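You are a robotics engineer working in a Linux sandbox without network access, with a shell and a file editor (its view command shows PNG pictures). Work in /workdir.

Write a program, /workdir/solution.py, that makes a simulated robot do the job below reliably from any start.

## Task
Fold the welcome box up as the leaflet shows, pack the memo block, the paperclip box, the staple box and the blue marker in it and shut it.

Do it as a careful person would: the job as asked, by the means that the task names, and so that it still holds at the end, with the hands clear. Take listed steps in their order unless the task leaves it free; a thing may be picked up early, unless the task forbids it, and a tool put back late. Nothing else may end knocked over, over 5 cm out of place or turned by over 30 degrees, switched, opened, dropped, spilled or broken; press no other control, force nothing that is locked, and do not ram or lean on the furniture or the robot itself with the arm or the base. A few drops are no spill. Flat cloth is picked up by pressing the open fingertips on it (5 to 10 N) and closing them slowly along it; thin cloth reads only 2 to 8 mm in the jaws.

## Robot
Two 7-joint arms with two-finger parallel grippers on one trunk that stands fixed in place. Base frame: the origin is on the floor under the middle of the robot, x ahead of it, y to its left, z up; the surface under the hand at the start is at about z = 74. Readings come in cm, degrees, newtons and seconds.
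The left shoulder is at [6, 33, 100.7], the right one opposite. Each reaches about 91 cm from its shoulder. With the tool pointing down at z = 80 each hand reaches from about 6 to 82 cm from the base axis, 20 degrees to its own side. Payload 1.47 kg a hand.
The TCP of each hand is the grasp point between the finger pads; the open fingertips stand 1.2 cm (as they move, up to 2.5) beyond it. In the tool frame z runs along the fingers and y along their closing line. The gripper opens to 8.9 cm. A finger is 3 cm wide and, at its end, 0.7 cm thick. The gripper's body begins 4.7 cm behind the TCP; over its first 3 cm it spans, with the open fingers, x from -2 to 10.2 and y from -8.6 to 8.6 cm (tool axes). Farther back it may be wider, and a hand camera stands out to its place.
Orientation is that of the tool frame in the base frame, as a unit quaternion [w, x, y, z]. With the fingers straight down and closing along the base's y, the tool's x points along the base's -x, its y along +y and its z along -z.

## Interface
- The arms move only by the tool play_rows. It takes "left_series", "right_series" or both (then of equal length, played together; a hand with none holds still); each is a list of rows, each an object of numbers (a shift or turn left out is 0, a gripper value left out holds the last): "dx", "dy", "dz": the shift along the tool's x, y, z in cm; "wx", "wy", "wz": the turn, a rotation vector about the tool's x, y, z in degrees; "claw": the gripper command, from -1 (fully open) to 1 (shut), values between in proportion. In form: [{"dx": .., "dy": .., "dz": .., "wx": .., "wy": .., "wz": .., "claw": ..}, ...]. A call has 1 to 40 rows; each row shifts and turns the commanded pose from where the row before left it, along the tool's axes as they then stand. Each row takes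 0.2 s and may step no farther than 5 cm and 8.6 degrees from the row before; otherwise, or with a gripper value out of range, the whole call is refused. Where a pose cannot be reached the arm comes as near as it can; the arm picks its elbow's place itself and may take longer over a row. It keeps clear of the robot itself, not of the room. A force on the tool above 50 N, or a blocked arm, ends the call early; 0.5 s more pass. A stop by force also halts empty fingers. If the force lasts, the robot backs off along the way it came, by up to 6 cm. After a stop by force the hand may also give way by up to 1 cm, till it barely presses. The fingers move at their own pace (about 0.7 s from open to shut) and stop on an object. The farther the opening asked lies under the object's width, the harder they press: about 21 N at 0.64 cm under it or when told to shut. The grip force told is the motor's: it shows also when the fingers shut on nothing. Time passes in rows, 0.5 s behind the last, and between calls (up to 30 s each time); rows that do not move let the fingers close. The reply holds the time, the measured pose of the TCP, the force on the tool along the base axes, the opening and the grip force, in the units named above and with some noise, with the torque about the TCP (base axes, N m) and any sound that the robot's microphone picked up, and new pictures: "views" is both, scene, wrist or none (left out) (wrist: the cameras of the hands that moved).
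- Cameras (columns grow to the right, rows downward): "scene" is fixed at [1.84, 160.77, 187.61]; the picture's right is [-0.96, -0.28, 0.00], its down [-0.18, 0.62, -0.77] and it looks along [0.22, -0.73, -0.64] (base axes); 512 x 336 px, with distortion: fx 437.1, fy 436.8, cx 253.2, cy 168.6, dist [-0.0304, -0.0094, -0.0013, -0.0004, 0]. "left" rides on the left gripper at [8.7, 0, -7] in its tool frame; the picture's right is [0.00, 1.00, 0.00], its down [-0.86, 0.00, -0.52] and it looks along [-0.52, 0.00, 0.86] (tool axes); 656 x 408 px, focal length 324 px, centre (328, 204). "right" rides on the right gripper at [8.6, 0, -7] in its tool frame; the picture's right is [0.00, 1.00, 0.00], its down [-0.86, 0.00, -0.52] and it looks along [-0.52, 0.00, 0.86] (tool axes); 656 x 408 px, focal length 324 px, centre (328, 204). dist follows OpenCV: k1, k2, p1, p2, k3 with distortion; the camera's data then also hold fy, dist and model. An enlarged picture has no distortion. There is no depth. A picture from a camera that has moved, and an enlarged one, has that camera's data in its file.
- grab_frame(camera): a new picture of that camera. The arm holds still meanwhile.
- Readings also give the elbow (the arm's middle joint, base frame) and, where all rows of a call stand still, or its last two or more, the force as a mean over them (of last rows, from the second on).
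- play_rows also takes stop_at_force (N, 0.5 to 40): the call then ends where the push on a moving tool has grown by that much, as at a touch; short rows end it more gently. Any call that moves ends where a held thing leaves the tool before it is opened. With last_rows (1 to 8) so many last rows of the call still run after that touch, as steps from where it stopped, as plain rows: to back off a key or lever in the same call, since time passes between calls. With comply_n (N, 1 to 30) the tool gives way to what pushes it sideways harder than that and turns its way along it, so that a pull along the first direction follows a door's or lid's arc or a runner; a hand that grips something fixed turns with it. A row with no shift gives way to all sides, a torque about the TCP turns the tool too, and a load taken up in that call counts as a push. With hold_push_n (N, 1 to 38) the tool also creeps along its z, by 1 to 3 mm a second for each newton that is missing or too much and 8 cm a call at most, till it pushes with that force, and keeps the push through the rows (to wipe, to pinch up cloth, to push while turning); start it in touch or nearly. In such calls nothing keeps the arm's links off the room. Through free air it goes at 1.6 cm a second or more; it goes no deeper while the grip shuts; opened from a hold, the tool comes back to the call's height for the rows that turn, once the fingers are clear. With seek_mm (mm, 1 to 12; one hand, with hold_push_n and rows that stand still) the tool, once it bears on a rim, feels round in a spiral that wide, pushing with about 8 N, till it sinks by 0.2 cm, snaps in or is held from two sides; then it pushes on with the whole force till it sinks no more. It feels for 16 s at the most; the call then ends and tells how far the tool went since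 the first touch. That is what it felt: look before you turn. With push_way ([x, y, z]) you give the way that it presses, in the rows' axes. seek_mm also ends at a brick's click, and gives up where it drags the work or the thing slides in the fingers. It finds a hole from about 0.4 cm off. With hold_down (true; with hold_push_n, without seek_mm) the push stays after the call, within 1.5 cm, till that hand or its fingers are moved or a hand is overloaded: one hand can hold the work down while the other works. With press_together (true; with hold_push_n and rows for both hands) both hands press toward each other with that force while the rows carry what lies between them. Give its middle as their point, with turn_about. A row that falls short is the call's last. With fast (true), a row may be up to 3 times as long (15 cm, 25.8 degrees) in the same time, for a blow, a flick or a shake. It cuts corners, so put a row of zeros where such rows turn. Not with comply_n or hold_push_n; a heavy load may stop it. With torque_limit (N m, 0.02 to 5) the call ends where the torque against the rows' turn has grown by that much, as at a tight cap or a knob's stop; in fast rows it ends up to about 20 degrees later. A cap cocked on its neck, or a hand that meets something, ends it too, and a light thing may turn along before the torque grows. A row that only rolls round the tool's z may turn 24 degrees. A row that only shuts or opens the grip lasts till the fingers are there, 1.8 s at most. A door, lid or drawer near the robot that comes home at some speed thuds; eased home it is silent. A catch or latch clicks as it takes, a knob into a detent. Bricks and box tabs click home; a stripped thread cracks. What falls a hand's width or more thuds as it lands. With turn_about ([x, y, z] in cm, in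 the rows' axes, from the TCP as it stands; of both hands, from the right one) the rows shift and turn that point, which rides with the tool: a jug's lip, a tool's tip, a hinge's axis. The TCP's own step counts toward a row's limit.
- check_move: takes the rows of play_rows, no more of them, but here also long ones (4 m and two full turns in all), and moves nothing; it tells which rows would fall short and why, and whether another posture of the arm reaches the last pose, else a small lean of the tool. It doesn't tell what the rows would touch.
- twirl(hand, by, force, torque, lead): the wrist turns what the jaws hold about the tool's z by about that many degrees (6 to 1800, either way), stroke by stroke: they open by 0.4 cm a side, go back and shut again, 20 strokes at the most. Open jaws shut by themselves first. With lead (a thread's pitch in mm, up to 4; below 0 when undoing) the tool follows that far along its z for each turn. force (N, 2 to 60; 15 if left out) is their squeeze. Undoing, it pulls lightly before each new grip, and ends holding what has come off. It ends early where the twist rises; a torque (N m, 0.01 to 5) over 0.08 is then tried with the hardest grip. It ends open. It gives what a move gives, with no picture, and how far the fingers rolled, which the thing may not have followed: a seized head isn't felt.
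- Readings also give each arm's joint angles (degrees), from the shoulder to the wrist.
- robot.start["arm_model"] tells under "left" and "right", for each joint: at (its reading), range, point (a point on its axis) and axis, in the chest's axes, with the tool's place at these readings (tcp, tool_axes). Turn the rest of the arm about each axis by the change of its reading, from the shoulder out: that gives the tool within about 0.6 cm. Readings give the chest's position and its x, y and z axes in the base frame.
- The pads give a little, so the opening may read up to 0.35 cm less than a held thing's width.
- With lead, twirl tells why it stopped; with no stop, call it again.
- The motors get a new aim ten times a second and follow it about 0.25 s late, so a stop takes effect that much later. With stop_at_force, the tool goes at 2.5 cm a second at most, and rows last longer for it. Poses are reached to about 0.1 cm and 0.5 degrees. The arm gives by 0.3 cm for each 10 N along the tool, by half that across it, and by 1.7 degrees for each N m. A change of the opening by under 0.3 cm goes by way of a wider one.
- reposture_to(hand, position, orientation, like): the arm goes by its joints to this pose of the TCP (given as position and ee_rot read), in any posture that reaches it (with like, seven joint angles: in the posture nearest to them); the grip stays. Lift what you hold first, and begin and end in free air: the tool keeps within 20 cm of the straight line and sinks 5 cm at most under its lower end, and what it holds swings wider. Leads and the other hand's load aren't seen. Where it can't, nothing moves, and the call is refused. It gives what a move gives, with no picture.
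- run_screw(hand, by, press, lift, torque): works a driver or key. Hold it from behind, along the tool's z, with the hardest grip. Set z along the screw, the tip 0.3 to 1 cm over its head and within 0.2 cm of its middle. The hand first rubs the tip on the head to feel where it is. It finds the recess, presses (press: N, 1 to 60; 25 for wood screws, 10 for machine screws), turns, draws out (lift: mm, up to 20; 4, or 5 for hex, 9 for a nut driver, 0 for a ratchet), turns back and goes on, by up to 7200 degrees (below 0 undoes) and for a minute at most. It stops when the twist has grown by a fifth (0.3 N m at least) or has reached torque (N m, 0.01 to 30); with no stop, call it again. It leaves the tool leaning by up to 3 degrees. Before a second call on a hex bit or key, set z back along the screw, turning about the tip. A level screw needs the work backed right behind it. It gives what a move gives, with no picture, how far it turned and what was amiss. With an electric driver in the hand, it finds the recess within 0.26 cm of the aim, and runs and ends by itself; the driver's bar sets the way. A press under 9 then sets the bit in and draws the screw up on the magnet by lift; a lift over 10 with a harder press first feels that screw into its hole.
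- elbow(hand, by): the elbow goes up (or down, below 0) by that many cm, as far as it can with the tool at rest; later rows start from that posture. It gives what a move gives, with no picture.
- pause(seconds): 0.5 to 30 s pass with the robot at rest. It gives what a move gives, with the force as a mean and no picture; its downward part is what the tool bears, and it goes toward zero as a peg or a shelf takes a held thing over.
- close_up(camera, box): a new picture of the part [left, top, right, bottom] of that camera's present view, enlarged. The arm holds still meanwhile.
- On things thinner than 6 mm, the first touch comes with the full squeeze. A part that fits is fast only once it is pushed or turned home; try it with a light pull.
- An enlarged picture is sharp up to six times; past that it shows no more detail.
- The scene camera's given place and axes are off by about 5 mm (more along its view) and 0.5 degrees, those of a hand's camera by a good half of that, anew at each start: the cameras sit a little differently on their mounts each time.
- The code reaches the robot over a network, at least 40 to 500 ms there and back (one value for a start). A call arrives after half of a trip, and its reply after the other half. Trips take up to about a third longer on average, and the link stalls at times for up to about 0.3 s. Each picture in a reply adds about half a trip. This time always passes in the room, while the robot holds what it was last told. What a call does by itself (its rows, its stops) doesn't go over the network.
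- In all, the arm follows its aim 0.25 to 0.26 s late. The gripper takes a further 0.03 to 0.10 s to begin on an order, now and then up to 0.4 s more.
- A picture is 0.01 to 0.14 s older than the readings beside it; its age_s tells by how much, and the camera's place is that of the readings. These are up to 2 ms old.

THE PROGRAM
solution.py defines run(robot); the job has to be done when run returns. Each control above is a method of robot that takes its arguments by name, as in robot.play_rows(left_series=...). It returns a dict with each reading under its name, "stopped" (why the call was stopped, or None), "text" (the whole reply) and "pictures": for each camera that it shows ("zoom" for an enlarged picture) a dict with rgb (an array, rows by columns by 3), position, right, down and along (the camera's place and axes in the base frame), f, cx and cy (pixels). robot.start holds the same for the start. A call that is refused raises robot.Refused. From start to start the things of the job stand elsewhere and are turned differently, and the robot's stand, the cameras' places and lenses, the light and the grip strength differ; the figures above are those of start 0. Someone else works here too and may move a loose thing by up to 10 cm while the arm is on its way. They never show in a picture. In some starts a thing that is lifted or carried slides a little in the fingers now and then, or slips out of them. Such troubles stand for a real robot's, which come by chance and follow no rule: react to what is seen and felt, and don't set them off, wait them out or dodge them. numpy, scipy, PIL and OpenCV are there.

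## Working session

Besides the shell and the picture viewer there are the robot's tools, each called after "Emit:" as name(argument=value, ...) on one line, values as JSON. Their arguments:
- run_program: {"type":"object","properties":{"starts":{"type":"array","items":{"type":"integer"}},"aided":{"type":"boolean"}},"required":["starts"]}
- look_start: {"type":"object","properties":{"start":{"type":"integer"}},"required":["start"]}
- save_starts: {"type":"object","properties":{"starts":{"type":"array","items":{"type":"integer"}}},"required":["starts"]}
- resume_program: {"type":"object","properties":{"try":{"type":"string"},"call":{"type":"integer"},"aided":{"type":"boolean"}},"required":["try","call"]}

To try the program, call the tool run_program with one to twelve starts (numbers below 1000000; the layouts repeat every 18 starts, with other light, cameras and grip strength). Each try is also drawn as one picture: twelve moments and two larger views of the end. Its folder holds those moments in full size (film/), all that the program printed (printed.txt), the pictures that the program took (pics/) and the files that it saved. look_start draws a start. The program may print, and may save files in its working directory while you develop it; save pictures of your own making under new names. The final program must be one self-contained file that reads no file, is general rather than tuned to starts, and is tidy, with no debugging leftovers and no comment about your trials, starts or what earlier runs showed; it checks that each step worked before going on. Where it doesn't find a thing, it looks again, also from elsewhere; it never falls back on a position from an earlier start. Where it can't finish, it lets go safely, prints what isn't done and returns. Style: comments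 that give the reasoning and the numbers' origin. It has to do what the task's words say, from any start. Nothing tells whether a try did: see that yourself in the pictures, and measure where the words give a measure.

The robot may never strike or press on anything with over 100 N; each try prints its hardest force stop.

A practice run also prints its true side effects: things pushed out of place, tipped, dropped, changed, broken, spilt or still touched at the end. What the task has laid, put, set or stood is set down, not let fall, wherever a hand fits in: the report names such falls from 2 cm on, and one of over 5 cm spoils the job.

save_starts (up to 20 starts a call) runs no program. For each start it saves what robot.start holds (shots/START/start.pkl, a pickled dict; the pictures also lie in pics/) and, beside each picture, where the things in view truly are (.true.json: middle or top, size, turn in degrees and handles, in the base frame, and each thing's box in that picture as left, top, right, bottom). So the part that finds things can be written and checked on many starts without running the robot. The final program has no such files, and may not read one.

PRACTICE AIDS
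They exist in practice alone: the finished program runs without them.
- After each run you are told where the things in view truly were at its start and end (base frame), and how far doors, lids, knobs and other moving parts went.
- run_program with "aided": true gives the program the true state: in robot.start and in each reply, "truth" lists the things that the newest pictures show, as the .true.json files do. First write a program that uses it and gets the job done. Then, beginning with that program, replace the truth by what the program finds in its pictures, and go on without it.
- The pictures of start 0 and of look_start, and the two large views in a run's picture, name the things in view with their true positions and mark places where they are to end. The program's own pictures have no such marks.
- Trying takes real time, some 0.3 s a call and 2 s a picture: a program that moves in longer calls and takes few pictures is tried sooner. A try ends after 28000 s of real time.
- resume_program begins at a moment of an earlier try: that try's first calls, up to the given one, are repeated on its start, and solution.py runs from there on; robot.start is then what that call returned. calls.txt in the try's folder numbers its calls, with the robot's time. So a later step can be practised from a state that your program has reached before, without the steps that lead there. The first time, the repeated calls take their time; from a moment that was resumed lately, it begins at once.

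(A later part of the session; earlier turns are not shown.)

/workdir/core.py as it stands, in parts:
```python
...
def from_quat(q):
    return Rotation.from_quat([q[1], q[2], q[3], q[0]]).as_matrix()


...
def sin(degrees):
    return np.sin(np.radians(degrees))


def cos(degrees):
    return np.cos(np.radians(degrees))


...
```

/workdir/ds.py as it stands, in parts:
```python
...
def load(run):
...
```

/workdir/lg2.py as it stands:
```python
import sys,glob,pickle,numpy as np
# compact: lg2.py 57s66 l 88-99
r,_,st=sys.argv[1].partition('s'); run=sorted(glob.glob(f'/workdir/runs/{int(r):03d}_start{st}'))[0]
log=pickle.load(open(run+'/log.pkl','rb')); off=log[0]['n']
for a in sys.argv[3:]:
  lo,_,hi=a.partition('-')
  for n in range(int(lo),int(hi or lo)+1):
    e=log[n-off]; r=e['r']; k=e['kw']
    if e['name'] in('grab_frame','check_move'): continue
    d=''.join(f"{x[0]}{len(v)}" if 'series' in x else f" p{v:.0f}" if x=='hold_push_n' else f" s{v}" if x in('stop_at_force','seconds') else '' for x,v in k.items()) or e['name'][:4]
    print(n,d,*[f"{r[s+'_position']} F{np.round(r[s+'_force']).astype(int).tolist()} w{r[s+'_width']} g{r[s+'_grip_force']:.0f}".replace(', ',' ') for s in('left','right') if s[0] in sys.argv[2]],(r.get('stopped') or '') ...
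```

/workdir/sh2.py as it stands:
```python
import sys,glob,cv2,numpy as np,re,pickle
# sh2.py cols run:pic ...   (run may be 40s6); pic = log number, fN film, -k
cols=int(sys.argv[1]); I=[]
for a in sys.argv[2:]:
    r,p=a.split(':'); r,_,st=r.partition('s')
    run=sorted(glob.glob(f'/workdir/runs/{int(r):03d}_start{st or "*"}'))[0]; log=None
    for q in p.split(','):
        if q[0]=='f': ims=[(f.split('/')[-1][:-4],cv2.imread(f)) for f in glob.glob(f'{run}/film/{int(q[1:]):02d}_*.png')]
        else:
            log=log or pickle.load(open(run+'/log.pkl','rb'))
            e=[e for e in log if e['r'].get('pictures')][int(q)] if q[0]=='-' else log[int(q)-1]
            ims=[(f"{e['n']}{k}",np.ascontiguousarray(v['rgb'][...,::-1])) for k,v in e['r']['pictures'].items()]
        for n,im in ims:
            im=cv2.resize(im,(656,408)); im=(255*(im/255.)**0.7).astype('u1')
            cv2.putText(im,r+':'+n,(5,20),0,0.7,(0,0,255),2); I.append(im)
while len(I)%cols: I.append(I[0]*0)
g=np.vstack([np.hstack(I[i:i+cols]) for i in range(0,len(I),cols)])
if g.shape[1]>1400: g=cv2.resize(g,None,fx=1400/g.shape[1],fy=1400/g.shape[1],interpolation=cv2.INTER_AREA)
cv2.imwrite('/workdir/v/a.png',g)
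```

```bash
cd /workdir && cat src/sight.py; cat src/blank.py
```

```text
# ---------------------------------------------------------------- seeing

BINS = 12   # directions that edges are sorted into


def blurred(image, sigma):
    return cv2.GaussianBlur(image, (0, 0), sigma)


def disc(radius):
    return cv2.getStructuringElement(cv2.MORPH_ELLIPSE, (2 * radius + 1,) * 2)


class View:
    """A hand camera's picture and its edges. `mount` holds the cm and degrees by which that camera sits off its given place."""

    def __init__(self, picture, mount):
        self.rgb, self.mount = picture["rgb"].astype(np.float32), mount
        self.given = np.array(picture["position"]), np.c_[picture["right"], picture["down"], picture["along"]]
        self.f, self.middle = picture["f"], vec(picture["cx"], picture["cy"]) - 0.5
        # Logarithms make an edge count the same in light and shade. The card is hardly brighter
        # than the table but warmer, so red against blue is a second channel.
        light = np.log(self.rgb + 10)
        channels = np.dstack([light.mean(2), 1.5 * blurred(light[..., 0] - light[..., 2], 1)])
        fine, coarse = (self.slopes(blurred(channels, sigma)) for sigma in (1, 3))
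        # Shadows are as steep at the coarse scale as at the fine one, and so drop out.
        sharp = np.sqrt(abs(fine)) - 0.9 * np.sqrt(abs(coarse))
        sharp = np.maximum(0, sharp - 2 * np.median(abs(sharp)))
        self.strength, self.facing = sharp / (sharp + 0.012), fine / (abs(fine) + 1e-12)
        self.clear = np.ones(sharp.shape, bool)
        self.spread = {}

    @staticmethod
    def slopes(channels):
        """The squared gradient as a complex number, whose angle is the same for dark-light and light-dark edges."""
        down, right = np.gradient(channels, axis=(0, 1))
        return ((right + 1j * down) ** 2).sum(2).astype(np.complex64)

    def hide(self, points):
        """Leave out what lies behind the convex body with these corners."""
        pixels, depth = self.project(points)
        if (depth > 1).sum() > 2:
            outline = cv2.convexHull(np.clip(pixels[depth > 1], -3000, 3000).astype(np.int32))
            self.clear = cv2.fillConvexPoly(self.clear.astype(np.uint8), outline, 0) > 0
            self.strength = self.strength * self.clear

    @property
    def eye(self):
        return self.given[0] + self.given[1] @ self.mount[:3]

    @property
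    def axes(self):
        return turned(self.given[1], self.mount[3:])

    def project(self, points):
        seen = (points - self.eye) @ self.axes
        return self.middle + self.f * seen[..., :2] / np.maximum(seen[..., 2:], 0.01), seen[..., 2]

    def lines(self, points, ways):
        """Where pieces of edge lie in the picture, their normals there (complex), and whether they are in clear view."""
        pixels, depth = self.project(points)
        dx, dy = np.moveaxis(self.project(points + 0.01 * ways)[0] - pixels, -1, 0)
        height, width = self.clear.shape
        shown = (depth > 4) & (pixels > 2).all(-1) & (pixels < (width - 3, height - 3)).all(-1)
        pixels = pixels * shown[..., None]
        shown &= self.clear[pixels[..., 1].astype(int), pixels[..., 0].astype(int)]
        return pixels, np.exp(1j * np.arctan2(dx, -dy)), shown

    @staticmethod
    def agreement(facing, normals):
        """1 for an edge with this normal, a half at 16 degrees off."""
        return np.maximum(0, (facing * np.conj(normals) ** 2).real) ** 4

    def match(self, points, ways, slack):
        """How much more edge there is than by chance within `slack` pixels of each piece; 0 for hidden pieces."""
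        if slack not in self.spread:
            maps = [blurred(cv2.dilate(np.float32(self.strength * self.agreement(self.facing, np.exp(1j * np.pi * k / BINS))), disc(slack)), slack / 2)
                    for k in range(BINS)]
            self.spread[slack] = np.array([m - 0.7 * cv2.blur(m, (61, 61)) - 0.1 for m in maps])
        pixels, normals, shown = self.lines(points, ways)
        columns, rows = np.moveaxis(np.rint(pixels).astype(int), -1, 0)
        return shown * self.spread[slack][np.rint(np.angle(normals) * BINS / np.pi).astype(int) % BINS, rows, columns]

    def pull(self, pixels, normals, sigma):
        """How far along its normal the edge near each pixel lies, and how sure that is (0 to 1)."""
        offsets = np.linspace(-2.5, 2.5, 2 * int(3 * sigma) + 7) * sigma
        x, y = (np.float32(p[:, None] + n[:, None] * offsets) for p, n in zip(pixels.T, (normals.real, normals.imag)))
        strength, real, imag = (cv2.remap(np.float32(m), x, y, cv2.INTER_LINEAR) for m in (self.strength, self.facing.real, self.facing.imag))
        weight = strength * self.agreement(real + 1j * imag, normals[:, None]) * np.exp(-0.5 * (offsets / sigma) ** 2)
        return weight ** 2 @ offsets / ((weight ** 2).sum(1) + 1e-9), weight.max(1)

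    def sway(self, points, normals):
        """How many pixels each point moves along its normal for a cm along each base axis."""
        seen, n = (points - self.eye) @ self.axes, np.c_[normals.real, normals.imag]
        return self.f / seen[:, 2:] * np.c_[n, -(n * seen[:, :2]).sum(1) / seen[:, 2]] @ self.axes.T


def search(views, thing, reach, turn, step, names=PANELS):
    """Shift and turn a thing on the table to where its edges meet the pictures' best."""
    shifts = np.mgrid[-reach:reach + 0.01:step, -reach:reach + 0.01:step, :1].reshape(3, -1).T
    # A turn of 3.5 degrees moves the blank's edges by about 1 cm.
    angles = np.linspace(-turn, turn, 2 * int(np.ceil(turn / step / 3.5)) + 1)
    score = np.zeros((len(angles), len(shifts)))
    for view in views:
        points, ways, _ = thing.edges(view.eye, names)
        slack = int(np.clip(0.6 * step * view.f / np.linalg.norm(view.eye - thing.centre), 2, 8))
        for row, R in zip(score, map(rot_z, angles)):
            row += view.match(thing.centre + (points[::3] - thing.centre) @ R.T + shifts[:, None], ways[::3] @ R.T, slack).sum(1)
    # Of two places that fit about alike, the nearer one is taken.
    score -= (0.06 * abs(score.max()) + 1) * (np.sum(shifts ** 2, 1) / reach ** 2 + (angles[:, None] / turn) ** 2)
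    i, j = np.unravel_index(score.argmax(), score.shape)
    thing.centre, thing.yaw = thing.centre + shifts[j], thing.yaw + angles[i]


def search_fold(views, box, name, names):
    """Set a crease to the angle at which these panels meet the pictures' edges best.

    The expected angle stands, give or take 12 degrees, unless edges that should show there are missing.
    """
    def score(angle):
        matches = np.concatenate([view.match(*box.posed({name: angle}).edges(view.eye, names)[:2], 3) for view in views])
        return matches.sum() / np.sqrt(np.count_nonzero(matches) + 30) - abs(angle - expected) / 100
    # The ears hang back by up to 35 degrees; every other panel starts on the table or level with its parent.
    expected, low = box.angle[name], -50 if "ear" in name else -2
    box.angle[name] = max(np.maximum(low, expected + np.arange(-12, 13, 2)), key=score)
    count, share = support(views, box, names)
    if count > 15 and share < 0.55:
        box.angle[name] = max(np.arange(low, 125, 2.5), key=score)


def refine(views, box, folds, place=(0.5, 1.5), mounts=(), sigmas=(5, 4, 3, 2.5, 2, 2, 1.5, 1.5)):
    """Least squares on the edges' distances, for the box's place, the creases in `folds` and the camera `mounts`.

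    `place` and `folds` tell how many cm and degrees each may be off beforehand.
    """
    doubt = np.r_[place[0], place[0], place[1], list(folds.values()), ([0.3] * 6) * len(mounts)]
    moved = np.r_[np.zeros(3 + len(folds)), np.ravel(mounts)]
    for sigma in sigmas:
        H, g, frames = np.diag(doubt ** -2.0), -moved / doubt ** 2, box.frames()
        for view in views:
            points, ways, owners = box.edges(view.eye)
            pixels, normals, shown = view.lines(points, ways)
            if not shown.any():
                continue
            points, owners = points[shown], owners[shown]
            offset, sure = view.pull(pixels[shown], normals[shown], sigma)
            sway = view.sway(points, normals[shown])

            def about(axis, point):
                return np.radians(np.sum(sway * np.cross(axis, points - point), 1))
            J = [sway[:, 0], sway[:, 1], about(UP, box.centre)]
            for name in folds:
                (R, t), (_, hinge, out, _) = frames[name], PANELS[name]
                J.append(about(R @ vec(out[1], -out[0], 0), t + R @ vec(*hinge, CARD / 2)) * np.isin(owners, borne_by(name)))
            for mount in mounts:
                own = mount is view.mount
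                J += [-own * sway @ axis for axis in view.axes.T] + [-own * about(axis, view.eye) for axis in view.axes.T]
            # Neighbouring points err alike, so each counts as if it were 4 pixels off, and the model's 0.1 cm on top.
            J, weight = np.transpose(J), sure / (4 ** 2 + 0.1 * np.sum(sway ** 2, 1))
            H, g = H + J.T @ (weight[:, None] * J), g + J.T @ (weight * offset)
        step = np.linalg.solve(H, g)
        moved += step
        box.centre, box.yaw = box.centre + vec(*step[:2], 0), box.yaw + step[2]
        for name, change in zip(folds, step[3:]):
            box.angle[name] += change
        for mount, change in zip(mounts, step[3 + len(folds):].reshape(-1, 6)):
            mount += change


def support(views, thing, names=PANELS):
    """Of the edge that should show, how many points there are and what share of them is found."""
    sure = []
    for view in views:
        pixels, normals, shown = view.lines(*thing.edges(view.eye, names)[:2])
        if shown.any():
            sure += list(view.pull(pixels[shown], normals[shown], 2)[1])
    return len(sure), np.mean(np.greater(sure, 0.2)) if sure else 0.0


def fit(views, box, loose=()):
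    """Fit a box that is known to 1.6 cm and 4 degrees, but for its `loose` creases (parents first).

    Gives how well the worst picture agrees.
    """
    search(views, box, 1.6, 4, 0.4, box.without(loose))
    for i, name in enumerate(loose):
        search_fold(views, box, name, box.without(loose[i + 1:], borne_by(name)))
    # Folded card creeps back by a few degrees, and a raised lid sags.
    refine(views, box, {name: 3 if abs(angle) > 1 or name in loose else 0.3 for name, angle in list(box.angle.items())[1:]})
    return min((share for count, share in (support([view], box) for view in views) if count > 80), default=0.0)


# ---------------------------------------------------------------- the blank
# Measured on the flat blank, in cm. The origin is on the table under the middle of the base, u
# points away from the robot and v to its left, where the lid is. Creases lie at half the thickness.

CARD = 0.3
HALF_U, HALF_V = 9.65, 9.15     # the base, from crease to crease
WALL = 5.05                     # a wall, from its crease to its edge
EAR_V = 8.85                    # the ears' creases
INNER_END, LID_START, LID_END, FLAP_END = 19.75, 14.3, 31.63, 35.9
WING_U = 9.2


def mirrored(half):
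    """An outline from its half at u > 0."""
    return half + [(-u, v) for u, v in half[::-1]]


def make_panels():
    """name: (parent, a point of the crease, the way from the crease to the edge, outline)."""
    panels = {
        "base": (None, (0, 0), (0, 0), mirrored([(9.65, -9.15), (9.65, 9.15)])),
        "front wall": ("base", (0, -9.15), (0, -1), mirrored([(9.65, -14.2), (9.65, -9.15)])),
        "wall top": ("front wall", (0, -14.2), (0, -1), mirrored([(9.35, -14.9), (9.35, -14.2)])),
        "inner wall": ("wall top", (0, -14.9), (0, -1), mirrored(
            [(3.65, -19.75), (3.8, -20.05), (6.8, -20.05), (6.95, -19.75), (9.05, -19.75), (9.35, -14.9)])),
        "back wall": ("base", (0, 9.15), (0, 1), mirrored([(9.65, 9.15), (9.65, 14.3)])),
        "lid": ("back wall", (0, 14.3), (0, 1), mirrored([(9.2, 14.3), (9.2, 31.63)])),
        "flap": ("lid", (0, 31.63), (0, 1), mirrored([(9.1, 31.63), (7.5, 35.9)])),
    }
    for side, s in (("near", -1), ("far", 1)):
        def placed(outline, t=1):
            return [(s * u, t * v) for u, v in outline][::s * t]
        panels[side + " side"] = ("base", (s * 9.65, 0), (s, 0),
                                  placed([(9.65, -8.85), (14.7, -8.85), (14.7, 8.85), (9.65, 8.85)]))
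        panels[side + " wing"] = ("lid", (s * 9.2, 23), (s, 0),
                                  placed([(9.2, 14.95), (10.4, 15.4), (11.5, 16.5), (13.45, 19.5), (13.45, 29.2), (9.2, 30.7)]))
        for end, t in (("front", -1), ("back", 1)):
            panels[f"{side} {end} ear"] = (side + " side", (s * 12.2, t * 8.85), (0, t),
                                           placed([(10.0, 8.85), (14.55, 8.85), (14.55, 12.8), (13.55, 14.7), (10.0, 14.7)], t))
    return panels


PANELS = make_panels()


SLOTS = [[(u - 1.85, -8.7), (u - 1.85, -8.2), (u + 1.85, -8.2), (u + 1.85, -8.7)] for u in (-5.3, 5.3)]


def inside(outline, points):
    """Which points lie within an outline (even-odd rule)."""
    (x0, y0), (x1, y1) = np.array(outline).T[..., None], np.roll(outline, 1, 0).T[..., None]
    x, y = points.T[:2]
    return (((y0 > y) != (y1 > y)) & (((x - x0) * (y1 - y0) - (y - y0) * (x1 - x0)) * (y1 - y0) < 0)).sum(0) % 2 == 1


def borne_by(name):
    """A panel and all that hang on it."""
    return [name] + [n for child in PANELS if PANELS[child][0] == name for n in borne_by(child)]


def trace(name):
    """Points 0.4 cm apart along a panel's cut edges, on both faces, and along its crease; each with its line's direction."""
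    parent, hinge, out, outline = PANELS[name]
    cuts, crease = [], []
    for ring in [outline] + SLOTS * (parent is None):
        for a, b in zip(np.array(ring), np.roll(ring, -1, 0)):
            n, way = max(1, round(np.linalg.norm(b - a) / 0.4)), unit(b - a)
            points = a + np.outer((np.arange(n) + 0.5) / n, b - a)
            beyond = points + 0.05 * vec(way[1], -way[0])
            for point, joined in zip(points, np.any([inside(PANELS[other][3], beyond) for other in PANELS if other != name], 0)):
                if ring is not outline or not joined:
                    cuts += [(*point, z, *way, 0) for z in (0, CARD)]
                elif parent and abs((point - hinge) @ out) < 0.01:
                    crease.append((*point, CARD, *way, 0))
    return np.reshape(cuts, (-1, 2, 3)), np.reshape(crease, (-1, 2, 3))


TRACES = {name: trace(name) for name in PANELS}


class Box:
    """Where the box lies and how far each crease is folded (degrees)."""

    def __init__(self, centre, yaw, angles=()):
        self.centre, self.yaw = np.array(centre, float), yaw
        self.angle = {**dict.fromkeys(PANELS, 0.0), **dict(angles)}

    @property
    def axes(self):
        return rot_z(self.yaw)

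    def at(self, u, v, z=0.0):
        return self.centre + self.axes @ vec(u, v, z)

    def local(self, p):
        return (p - self.centre) @ self.axes

    def posed(self, angles=()):
        """A copy with some creases folded otherwise."""
        return Box(self.centre, self.yaw, {**self.angle, **dict(angles)})

    @staticmethod
    def without(creases, panels=PANELS):
        """Those of the panels that don't hang on these creases."""
        return [name for name in panels if not any(name in borne_by(crease) for crease in creases)]

    def frames(self):
        """For each panel, the turn and shift that take a point of the flat blank to the base frame."""
        frames = {"base": (self.axes, self.centre)}
        for name, (parent, hinge, out, _) in list(PANELS.items())[1:]:
            R, t = frames[parent]
            point, fold = vec(*hinge, CARD / 2), rot((out[1], -out[0], 0), self.angle[name])
            frames[name] = R @ fold, t + R @ (point - fold @ point)
        return frames

    def frame(self, name):
        return self.frames()[name]

    def corners(self, name):
        R, t = self.frame(name)
        return t + np.array([(u, v, CARD / 2) for u, v in PANELS[name][3]]) @ R.T

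    def edges(self, eye, names=PANELS):
        """The points of these panels' edges that show from `eye`, their directions, and the panel of each."""
        frames, lines, owners = self.frames(), [], []
        for name in names:
            (R, t), (cuts, crease), fold = frames[name], TRACES[name], min(self.angle[name], 120)
            if fold > 45:
                # A well folded crease shows where the inner faces meet, and as a rounded ridge outside.
                along = vec(*PANELS[name][2], 0) * CARD / 2 * np.tan(np.radians(fold / 2))
                cuts = np.vstack([cuts, crease + [along, 0 * UP], crease - [0.7 * along + CARD * UP, 0 * UP]])
            lines.append(cuts @ R.T + [t, 0 * t])
            owners += [name] * len(cuts)
        points, ways = np.vstack(lines).swapaxes(0, 1)
        shown = np.ones(len(points), bool)
        for name, (R, t) in frames.items():
            start, ends = (eye - t) @ R, (points - t) @ R
            for face in (0, CARD):
                share = (face - start[2]) / (ends[:, 2] - start[2] + 1e-9)
                before = (share > 0) & ((1 - share) * np.linalg.norm(ends - start, axis=1) > 0.1)
                shown &= ~(before & inside(PANELS[name][3], start + share[:, None] * (ends - start)))
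        return points[shown], ways[shown], np.array(owners)[shown]
```

```bash
cd /workdir && cat > t16.py <<'E'
import pickle,glob,sys,numpy as np
np.set_printoptions(suppress=True,precision=2,linewidth=220)
S={5:[],14:[]}; W=[]
for d in sorted(sum((glob.glob(f'runs/{a}*') for a in sys.argv[1:]),[])):
    log=pickle.load(open(d+'/log.pkl','rb'))
    for i,e in enumerate(log[:-2]):
        s=e['kw'].get('seconds')
        if e['name']=='pause' and s in S:
            h='left' if 'left_series' in log[i-1]['kw'] else 'right'
            S[s].append((np.linalg.norm(e['r'].get(h+'_mean force',e['r'][h+'_force'])),np.linalg.norm(log[i-1]['r'][h+'_force']),np.linalg.norm(log[i-3 if s==14 else i-1]['r'][h+'_force'])))
        if e['kw'].get('stop_at_force')==4 and 'right_series' in e['kw']:
            j=i+1+bool(e['r']['stopped']); r=log[j]['r']
            W.append((d[5:].replace('start',''),e['n'],bool(e['r']['stopped']),e['r']['right_position'][2],r['right_width'],r['right_force'],r['right_ft_torque']))
for s in S: A=np.array(S[s]); print(s,len(A),np.sort(A[:,0])[:14],np.sort(A[:,2])[:14],A.mean(0),A.max(0))
for lo,hi in((0,1.2),(1.2,3),(4,5.45),(5.45,6.2),(6.2,7)):
    A=[w for w in W if lo<=w[4]<hi]; print(lo,hi,len(A),np.sort([w[4] for w in A]))
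print([w for w in W if w[2]])
E
python3 t16.py 05; grep -n "" runs/057_start61/out.txt | sed -n '/pack the four/,$p' | cut -c1-200 | head -50
```

```text
5 46 [1.28 1.36 1.4  1.41 1.46 1.49 1.49 1.49 1.49 1.5  1.5  1.51 1.51 1.51] [0.78 0.98 1.14 1.16 1.16 1.17 1.37 1.43 1.6  1.61 1.64 1.64 1.7  1.7 ] [1.68 1.94 1.94] [2.62 2.96 2.96]
14 104 [0.01 0.04 0.05 0.05 0.06 0.06 0.07 0.08 4.56 7.72 8.04 8.11 9.69 9.71] [0.3  0.57 0.64 0.66 0.68 0.79 1.06 1.12 6.65 7.82 8.63 8.69 8.76 8.83] [10.08 12.1  10.12] [12.61 15.6  14.62]
0 1.2 11 [0.   0.   0.   0.   0.   0.   0.01 0.01 0.01 0.01 0.02]
1.2 3 36 [1.69 1.7  1.71 1.71 1.71 1.71 1.71 1.72 1.72 1.72 1.72 1.72 1.72 1.73 1.73 1.73 1.73 1.73 1.73 1.73 1.73 1.74 1.74 1.74 1.74 1.75 1.75 1.75 1.76 1.76 1.77 1.78 1.78 1.78 1.81 2.04]
4 5.45 36 [5.05 5.06 5.06 5.07 5.07 5.07 5.08 5.08 5.08 5.08 5.09 5.09 5.09 5.09 5.09 5.1  5.1  5.1  5.1  5.1  5.11 5.11 5.11 5.11 5.12 5.12 5.12 5.12 5.13 5.13 5.13 5.13 5.13 5.13 5.14 5.14]
5.45 6.2 36 [5.98 5.98 5.98 5.99 5.99 5.99 5.99 5.99 5.99 5.99 5.99 6.   6.   6.   6.01 6.01 6.01 6.01 6.01 6.01 6.01 6.01 6.02 6.02 6.03 6.03 6.03 6.04 6.04 6.05 6.05 6.06 6.07 6.07 6.09 6.13]
6.2 7 36 [6.56 6.57 6.58 6.58 6.58 6.58 6.58 6.59 6.59 6.59 6.59 6.59 6.59 6.6  6.6  6.6  6.6  6.6  6.6  6.6  6.6  6.61 6.61 6.61 6.61 6.61 6.61 6.61 6.62 6.62 6.62 6.62 6.66 6.67 6.68 6.7 ]
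[('054_28', 404, True, 78.2, 0.01, [1.0, -1.0, 2.5], [-0.02, -0.04, 0.01]), ('056_20', 451, True, 76.42, 5.99, [0.1, -0.6, 0.4], [-0.01, 0.01, 0.0]), ('056_23', 509, True, 78.3, 0.0, [0.1, -0.3, 1.3], [0.0, 0.01, -0.02]), ('056_23', 549, True, 78.29, 0.0, [0.0, 0.6, 0.3], [0.01, -0.02, 0.01]), ('056_23', 583, True, 78.57, 0.0, [1.1, -0.3, -0.1], [0.03, -0.01, 0.0]), ('056_23', 611, True, 78.31, 0.01, [-0.4, -0.6, 0.0], [-0.05, -0.01, 0.0]), ('056_26', 403, True, 78.21, 0.01, [-0.8, -0.2, 4.2], [0.03, 0.06, 0.0]), ('056_44', 424, True, 78.18, 0.01, [0.3, 0.0, 1.3], [0.02, -0.03, 0.0]), ('056_44', 480, True, 78.67, 0.0, [0.6, 0.6, 0.2], [-0.03, 0.02, -0.01]), ('056_44', 500, True, 77.23, 5.06, [-0.1, 0.4, -1.0], [0.01, 0.02, -0.01]), ('057_61', 478, True, 77.82, 0.0, [-1.4, -1.0, 5.0], [-0.08, 0.1, -0.01]), ('057_64', 401, True, 78.21, 0.0, [0.7, 0.1, 0.0], [0.01, -0.01, 0.0])]
55:== 382 pack the four things [1054s]
56:   385 memo block [0.9  0.98] [ -8.38 -51.06] 29 False err [-0.13  0.05] z 75.3
57:   390 memo block [0.95 1.  ] [ -8.34 -51.12] 31 False err [-0.08 -0.  ] z 75.3
58:396 follow<pack<pack_all 637:0.88 err[0.04 0.03] 0.2
59:   401 memo block [0.97 1.  ] [ 0.18 -1.38] 89 True err [-0.01  0.09] z 75.2
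60:   405 paperclip box [0.6  0.96] [ -9.64 -41.36] -54 False err [0.28 0.2 ] z 75.4
61:   410 paperclip box [0.65 0.99] [ -9.92 -41.57] -54 False err [ 0.03 -0.05] z 75.4
62:TROUBLE 413 the fingers missed the paperclip box | ['pack_all', 'pack', 'require']
63:421 survey 804:0.88/192:0.90 err[ 0.08 -0.09] 0.3
64:   428 memo block [0.64 0.71] [0.38 0.04] 85 True err [0.07 1.4 ] z 75.2
65:   431 paperclip box [0.64 0.95] [ -7.79 -50.03] -59 False err [0.17 0.2 ] z 75.4
66:   436 paperclip box [0.64 0.99] [ -8.01 -50.2 ] -58 False err [-0.03  0.  ] z 75.4
67:442 follow<pack<pack_all 791:0.91 err[ 0.06 -0.03] 0.3
68:   447 paperclip box [0.65 0.98] [-5.13 -1.87] 89 True err [ 0.01 -0.02] z 75.3
69:   451 staple box [0.63 0.94] [-15.71 -45.71] -62 False err [0.16 0.35] z 75.3
70:   456 staple box [0.63 1.  ] [-15.99 -45.93] -60 False err [-0.09  0.1 ] z 75.3
71:462 follow<pack<pack_all 713:0.89 err[0.13 0.03] 0.4
72:   467 staple box [0.65 0.98] [ 4.96 -1.76] 90 True err [-0.03  0.05] z 75.2
73:   471 blue marker [0.95 0.93] [ -2.42 -60.99] 34 False err [-0.48 -0.44] z 75.3
74:   476 blue marker [0.9  0.94] [ -1.9 -60.5] 34 False err [-0.03  0.11] z 75.3
75:TROUBLE 480 the fingers missed the blue marker | ['pack_all', 'pack', 'require']
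76:488 survey 804:0.88/207:0.93 err[ 0.08 -0.07] 0.4
77:   489 memo block [0.32 0.9 ] [-0.01 -1.35] -89 True err [-0.14  0.  ] z 75.2
78:   490 paperclip box [0.72 0.81] [-4.75 -1.74] -87 True err [0.41 0.1 ] z 75.3
79:   501 staple box [0.63 0.96] [ 4.93 -1.73] -88 True err [-0.09 -0.05] z 75.2
80:   504 blue marker [0.97 0.93] [ -2.01 -61.39] 33 False err [-0.59 -0.4 ] z 75.3
81:   509 blue marker [0.93 0.95] [ -1.4  -61.01] 33 False err [-0.04  0.05] z 75.3
82:515 follow<pack<pack_all 636:0.89 err[0.11 0.05] 0.4
83:   520 blue marker [0.83 0.8 ] [8.48 4.7 ] -2 False err [8.61 0.91] z 76.7
84:TROUBLE 520 the blue marker doesn't lie in its place | ['pack_all', 'pack', 'require']
85:   * 523 an: row 1 (row 1: the arm is stretched; short by 1.1 cm and 0.0 degrees) right joints allow a turn about the tool's z of
86:528 survey 818:0.72/524:0.71 err[ 0.   -0.07] 0.0
87:TROUBLE 541 the memo block is nowhere to be seen | ['pack_all', 'pack', 'find']
88:545 survey 811:0.73/536:0.70 err[-0.03 -0.07] 0.0
89:TROUBLE 558 the memo block is nowhere to be seen | ['pack_all', 'pack', 'find']
90:562 survey 809:0.74/532:0.70 err[-0.01 -0.07] -0.0
91:TROUBLE 575 the paperclip box is nowhere to be seen | ['pack_all', 'pack', 'find']
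92:579 survey 809:0.73/527:0.70 err[-0.01 -0.05] -0.0
93:   582 staple box [0.28 0.69] [  9.64 -76.54] 76 False err [ 13.54 -73.76] z 75.2
94:TROUBLE 587 the staple box isn't where it was | ['pack_all', 'pack', 'hover_over', 'require']
95:595 survey 810:0.74/921:0.71 err[ 0.02 -0.13] -0.0
96:   598 staple box [0.27 0.67] [  9.56 -76.21] 75 False err [ 13.5  -73.51] z 75.2
97:TROUBLE 603 the staple box isn't where it was | ['pack_all', 'pack', 'hover_over', 'require']
98:GAVE UP
```

```bash
cd /workdir && ls shots shots/7 | head -40; cat > t17.py <<'E'
import pickle,glob,sys,numpy as np
np.set_printoptions(suppress=True,precision=1,linewidth=220)
def R(a): a=np.radians(a); return np.array([[np.cos(a),-np.sin(a)],[np.sin(a),np.cos(a)]])
for spec in sys.argv[1:]:
  for d in sorted(glob.glob(f'runs/{spec}')):
    log=pickle.load(open(d+'/log.pkl','rb')); last={}; T={}; print(d)
    for e in log:
        for t in e['r'].get('truth') or [] if e['r'].get('pictures') else []:
            n=t['name']
            if any(k in n for k in('tray','memo','paperclip','staple','marker')):
                T[n]=t; c=np.array(t['centre'][:2])
                if n not in last or np.linalg.norm(c-last[n])>0.4:
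                    tr=next((T[k] for k in T if 'tray' in k),None)
                    l=(c-tr['centre'][:2])@R(tr['yaw']) if tr else c
                    if 'tray' in n or n in last and np.linalg.norm(c-last[n])<15 or n not in last: print('  ',e['n'],n,c,t['yaw'],'in tray',l,tr and round(t['yaw']-tr['yaw']),t.get('size'))
                    last[n]=c
E
python3 t17.py 057_start61 | head -40
```

```text
shots:
0
1
10
11
12
13
14
15
16
17
2
3
4
5
6
7
8
9

shots/7:
pics
start.pkl
runs/057_start61
   5 memo block [ 44.2 -32.7] -52.0 in tray [ 44.2 -32.7] None [5.1, 7.6, 1.8]
   5 paperclip box [ 41.3 -23.3] -136.0 in tray [ 41.3 -23.3] None [4.0, 6.0, 2.0]
   5 staple box [ 35.8 -28.6] -143.0 in tray [ 35.8 -28.6] None [3.6, 6.6, 1.8]
   5 blue marker [ 50.1 -39.1] 132.0 in tray [ 50.1 -39.1] None [1.8, 1.8, 12.6]
   5 stationery tray [ 43.9 -32.3] -140.0 in tray [0. 0.] 0 [17.0, 28.0, 1.4]
   385 blue marker cap [ 46.6 -42.3] 133.0 in tray [4.4 9.4] 273 [1.8, 1.8, 4.6]
   420 paperclip box [ 44.5 -31.8] -140.0 in tray [-0.8  0. ] 0 [4.0, 6.0, 2.0]
   420 blue marker [ 52.  -41.2] 131.0 in tray [-0.5 12. ] 271 [1.8, 1.8, 12.6]
   424 blue marker cap [ 48.4 -44.4] 131.0 in tray [ 4.4 11.9] 271 [1.8, 1.8, 4.6]
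   487 blue marker [ 52.5 -41.7] -50.0 in tray [-0.5 12.4] 90 [1.8, 1.8, 12.6]
   493 blue marker cap [ 48.9 -44.7] -50.0 in tray [ 4.3 12.4] 90 [1.8, 1.8, 4.6]
   515 stationery tray [47.5 11.6] 7.0 in tray [0. 0.] 0 [17.0, 28.0, 1.4]
```

```bash
cd /workdir && cat > t17.py <<'E'
import pickle,glob,sys,numpy as np
np.set_printoptions(suppress=True,precision=1,linewidth=220)
def R(a): a=np.radians(a); return np.array([[np.cos(a),-np.sin(a)],[np.sin(a),np.cos(a)]])
for spec in sys.argv[1:]:
  for d in sorted(glob.glob(f'runs/{spec}')):
    try: log=pickle.load(open(d+'/log.pkl','rb'))
    except: continue
    last={}; T={}; out=[]
    for e in log:
        tt=e['r'].get('truth') or [] if e['r'].get('pictures') else []
        for t in tt: T[t['name']]=t
        tr=T.get('stationery tray')
        for t in tt:
            n=t['name']
            if tr and n in('stationery tray','memo block','paperclip box','staple box','blue marker'):
                c=np.array(t['centre'][:2]); l=(c-tr['centre'][:2])@R(tr['yaw']); a=round(t['yaw']-tr['yaw'])%180
                if n in last and 0.5<np.linalg.norm(c-last[n][0])<13 and abs(last[n][1]).max()<15: out.append(f"{last[n][3]}-{e['n']} {n.split()[0]} {last[n][1]}{last[n][2]}->{l}{a} z{t['centre'][2]}")
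                last[n]=(c,l,a,e['n'])
    if out: print(d[5:],*out,sep='\n    ')
E
python3 t17.py '04[5-9]*' '05*'; python3 - <<'E'
import json,glob,numpy as np
np.set_printoptions(suppress=True,precision=1,linewidth=220)
def R(a): a=np.radians(a); return np.array([[np.cos(a),-np.sin(a)],[np.sin(a),np.cos(a)]])
for s in range(18):
    T={}
    for f in glob.glob(f'/workdir/shots/{s}/pics/*.true.json'):
        j=json.load(open(f)); 
        for t in (j if isinstance(j,list) else j.get('things',[])): T[t['name']]=t
    tr=T.get('stationery tray')
    if tr: print(s,*[f"{n[:3]}{(np.array(T[n]['centre'][:2])-tr['centre'][:2])@R(tr['yaw'])}{round(T[n]['yaw']-tr['yaw'])%180}" for n in('memo block','paperclip box','staple box','blue marker') if n in T])
E
```

```text
052_start7
    398-407 memo [ -9.4 -10.7]49->[-10.2 -10.8]45 z75.9
054_start28
    402-413 paperclip [-3.9 -8.4]4->[-1.6 -7.2]7 z75.4
056_start26
    401-412 paperclip [-3.8 -8.6]4->[-1.4 -8.8]5 z75.4
056_start44
    422-433 memo [-0.1  0.4]88->[1.  4.6]84 z75.3
057_start61
    410-420 paperclip [-3.8 -8.6]4->[-0.8  0. ]0 z75.4
    410-420 blue [-0.4  9.2]92->[-0.5 12. ]91 z75.3
    476-487 blue [-0.5 11.7]91->[-0.5 12.4]90 z75.3
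057_start64
    399-410 memo [-0.1  0.5]88->[-2.   2.6]87 z75.3
1 mem[-0.   0.5]88 pap[-3.8 -8.5]4 sta[ 3.7 -8. ]177 blu[-0.5  9.2]92
2 mem[0.  0.4]88 pap[-3.7 -8.6]4 sta[ 3.9 -8. ]177 blu[-0.5  9.3]93
4 mem[-0.   0.5]88 pap[-3.8 -8.5]4 sta[ 3.8 -8. ]177 blu[-0.4  9.3]92
6 mem[-0.   0.5]88 pap[-3.8 -8.5]4 sta[ 3.8 -8. ]177 blu[-0.5  9.3]93
7 mem[0.  0.5]88 pap[-3.8 -8.6]4 sta[ 3.8 -8. ]177 blu[-0.4  9.2]92
8 mem[-0.1  0.4]88 pap[-3.8 -8.6]4 sta[ 3.8 -8. ]177 blu[-0.5  9.2]93
11 mem[-0.1  0.5]88 pap[-3.9 -8.5]4 sta[ 3.8 -8. ]177 blu[-0.5  9.2]92
12 mem[-0.   0.5]88 pap[-3.7 -8.6]4 sta[ 3.9 -8. ]177 blu[-0.4  9.2]93
13 mem[-0.1  0.5]88 pap[-3.8 -8.6]4 sta[ 3.7 -8. ]177 blu[-0.5  9.2]93
15 mem[0.1 0.5]88 pap[-3.8 -8.5]4 sta[ 3.8 -8.1]177 blu[-0.3  9.3]92
16 mem[0.  0.5]88 pap[-3.8 -8.5]4 sta[ 3.9 -8. ]177 blu[-0.4  9.2]92
17 mem[-0.   0.5]88 pap[-3.8 -8.6]4 sta[ 3.8 -8. ]177 blu[-0.4  9.2]93
```

```bash
cd /workdir && python3 lg2.py 56s20 r 448-454;  python3 lg2.py 56s44 r 498-503; python3 lg2.py 57s61 r 476-481 509-514;  python3 lg2.py 57s61 r 390-394; grep -n "^ *4[45][0-9]" runs/056_start20/out.txt | cut -c1-160; python3 sh2.py 2 57s61:471,476
```

```text
448 r5 [38.08 -7.93 85.1] F[0 1 0] w7.25 g0 
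450 r1 [38.17 -7.43 82.79] F[0 0 0] w7.25 g0 
451 r16 s4 [38.12 -7.42 76.42] F[1 -1 3] w7.28 g0 stopped in row 16 (right hand): the force on the tool change
452 r1 [38.02 -7.45 76.88] F[0 0 -1] w7.23 g0 
453 r2 [38.06 -7.43 76.93] F[0 -1 0] w5.99 g28 
454 r23 [33.11 16.27 83.17] F[1 0 -2] w5.99 g28 
499 r1 [31.3 -24.4 82.87] F[1 0 1] w6.41 g0 
500 r15 s4 [31.35 -24.38 77.23] F[2 0 1] w6.41 g0 stopped in row 15 (right hand): the force on the tool change
501 r1 [31.37 -24.28 77.65] F[1 0 -1] w6.41 g0 
502 r2 [31.36 -24.37 77.63] F[0 0 -1] w5.06 g27 
503 r40 [37.5 14.46 83.47] F[0 -1 0] w5.06 g28 
477 r1 [52.03 -41.0 83.24] F[0 0 0] w3.02 g0 
478 r16 s4 [51.74 -41.12 77.82] F[0 0 2] w3.02 g0 stopped in row 16 (right hand): the force on the tool change
479 r1 [51.79 -41.13 78.32] F[0 0 0] w3.02 g0 
480 r2 [51.88 -41.17 78.61] F[-1 -1 5] w0.0 g23 
481 r2 [51.9 -41.16 78.66] F[0 0 2] w1.99 g0 
510 r1 [52.66 -41.58 83.2] F[0 -1 0] w3.07 g0 
511 r16 s4 [52.42 -41.64 77.04] F[1 -1 1] w3.07 g1 
512 r2 [52.43 -41.65 77.07] F[0 0 1] w2.04 g28 
513 r40 [46.03 19.24 83.86] F[-1 0 0] w2.13 g28 
514 r3 [45.38 24.34 83.67] F[0 -1 -2] w2.09 g28 
391 r1 [44.22 -32.71 82.98] F[0 0 0] w6.39 g0 
392 r16 s4 [44.25 -32.41 77.04] F[-1 0 0] w6.39 g0 
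393 r2 [44.27 -32.41 77.07] F[-1 -1 0] w5.1 g28 
394 r40 [46.06 13.59 83.37] F[1 0 0] w5.1 g28 
64:   443 memo block [0.98 0.99] [-0.17 -1.54] 90 True err [-0.09 -0.09] z 75.2
65:   444 paperclip box [0.62 0.94] [ -1.46 -25.79] -22 False err [-0.32  0.33] z 75.4
66:   449 paperclip box [0.64 0.98] [ -1.23 -26.15] -23 False err [-0.07 -0.02] z 75.4
67:455 follow<pack<pack_all 875:0.95 err[ 0.23 -0.03] -0.5
```

View /workdir/v/a.png

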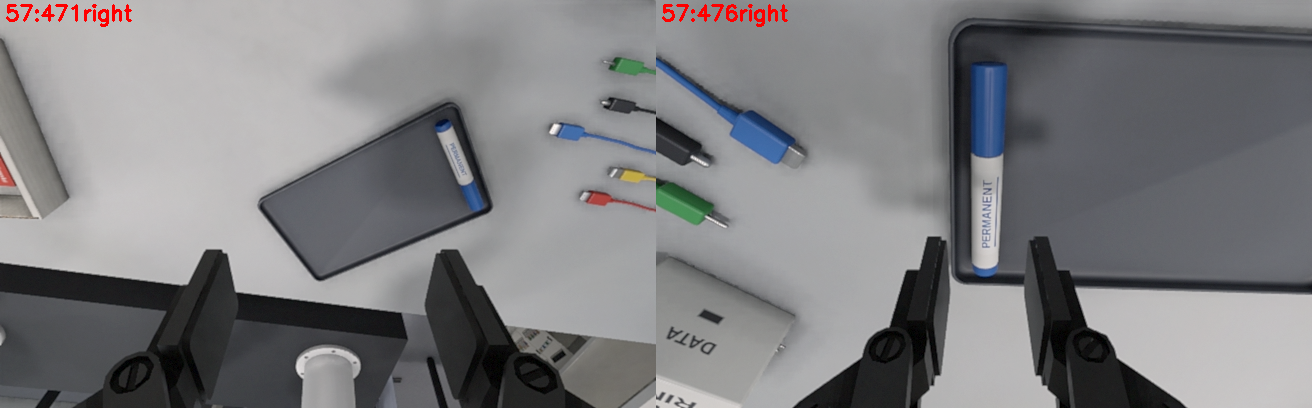

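```bash
cd /workdir; cat > t18.py <<'E'
import pickle,glob,sys,numpy as np
from scipy.spatial.transform import Rotation as Ro
np.set_printoptions(suppress=True,precision=2,linewidth=220)
A=[]
for d in sorted(sum((glob.glob(f'runs/{a}*') for a in sys.argv[1:]),[])):
    log=pickle.load(open(d+'/log.pkl','rb')); T={}
    for i,e in enumerate(log[:-2]):
        if e['r'].get('pictures'):
            for t in e['r'].get('truth') or []: T[t['name']]=t
        if e['kw'].get('stop_at_force')==4 and 'right_series' in e['kw'] and not e['r']['stopped']:
            r0=log[i-1]['r']; q=r0['right_ee_rot']; R=Ro.from_quat(q[1:]+q[:1]).as_matrix()
            s=np.sum([[x['dx'],x['dy'],x['dz']] for x in e['kw']['right_series']],0); p=np.array(e['r']['right_position'])
            err=R.T@(p-r0['right_position'])-s; w=log[i+1]['r']['right_width']
            n='memo block' if 4<w<5.5 else 'paperclip box' if 5.5<w<6.3 else 'staple box' if w>6.3 else None
            te=R.T@(p-T[n]['centre']) if n in T else np.full(3,np.nan)
            A.append(np.r_[s[:2],err,te[:2]])
A=np.array(A); print('cmd dx dy | err xyz | true x y',len(A)); print(np.nanstd(A,0)); print(np.nanmin(A,0)); print(np.nanmax(A,0)); print(np.sort(abs(A[:,6]))[::6])
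E
python3 t18.py 05
```

```text
cmd dx dy | err xyz | true x y 143
[0.08 0.07 0.11 0.11 0.09 0.12 0.13]
[-0.18 -0.19 -0.23 -0.34 -0.25 -0.24 -0.41]
[0.22 0.14 0.29 0.27 0.26 0.38 0.29]
[0.01 0.02 0.02 0.03 0.04 0.05 0.06 0.07 0.08 0.1  0.11 0.12 0.12 0.15 0.17 0.18 0.21 0.26  nan  nan  nan  nan  nan  nan]
```

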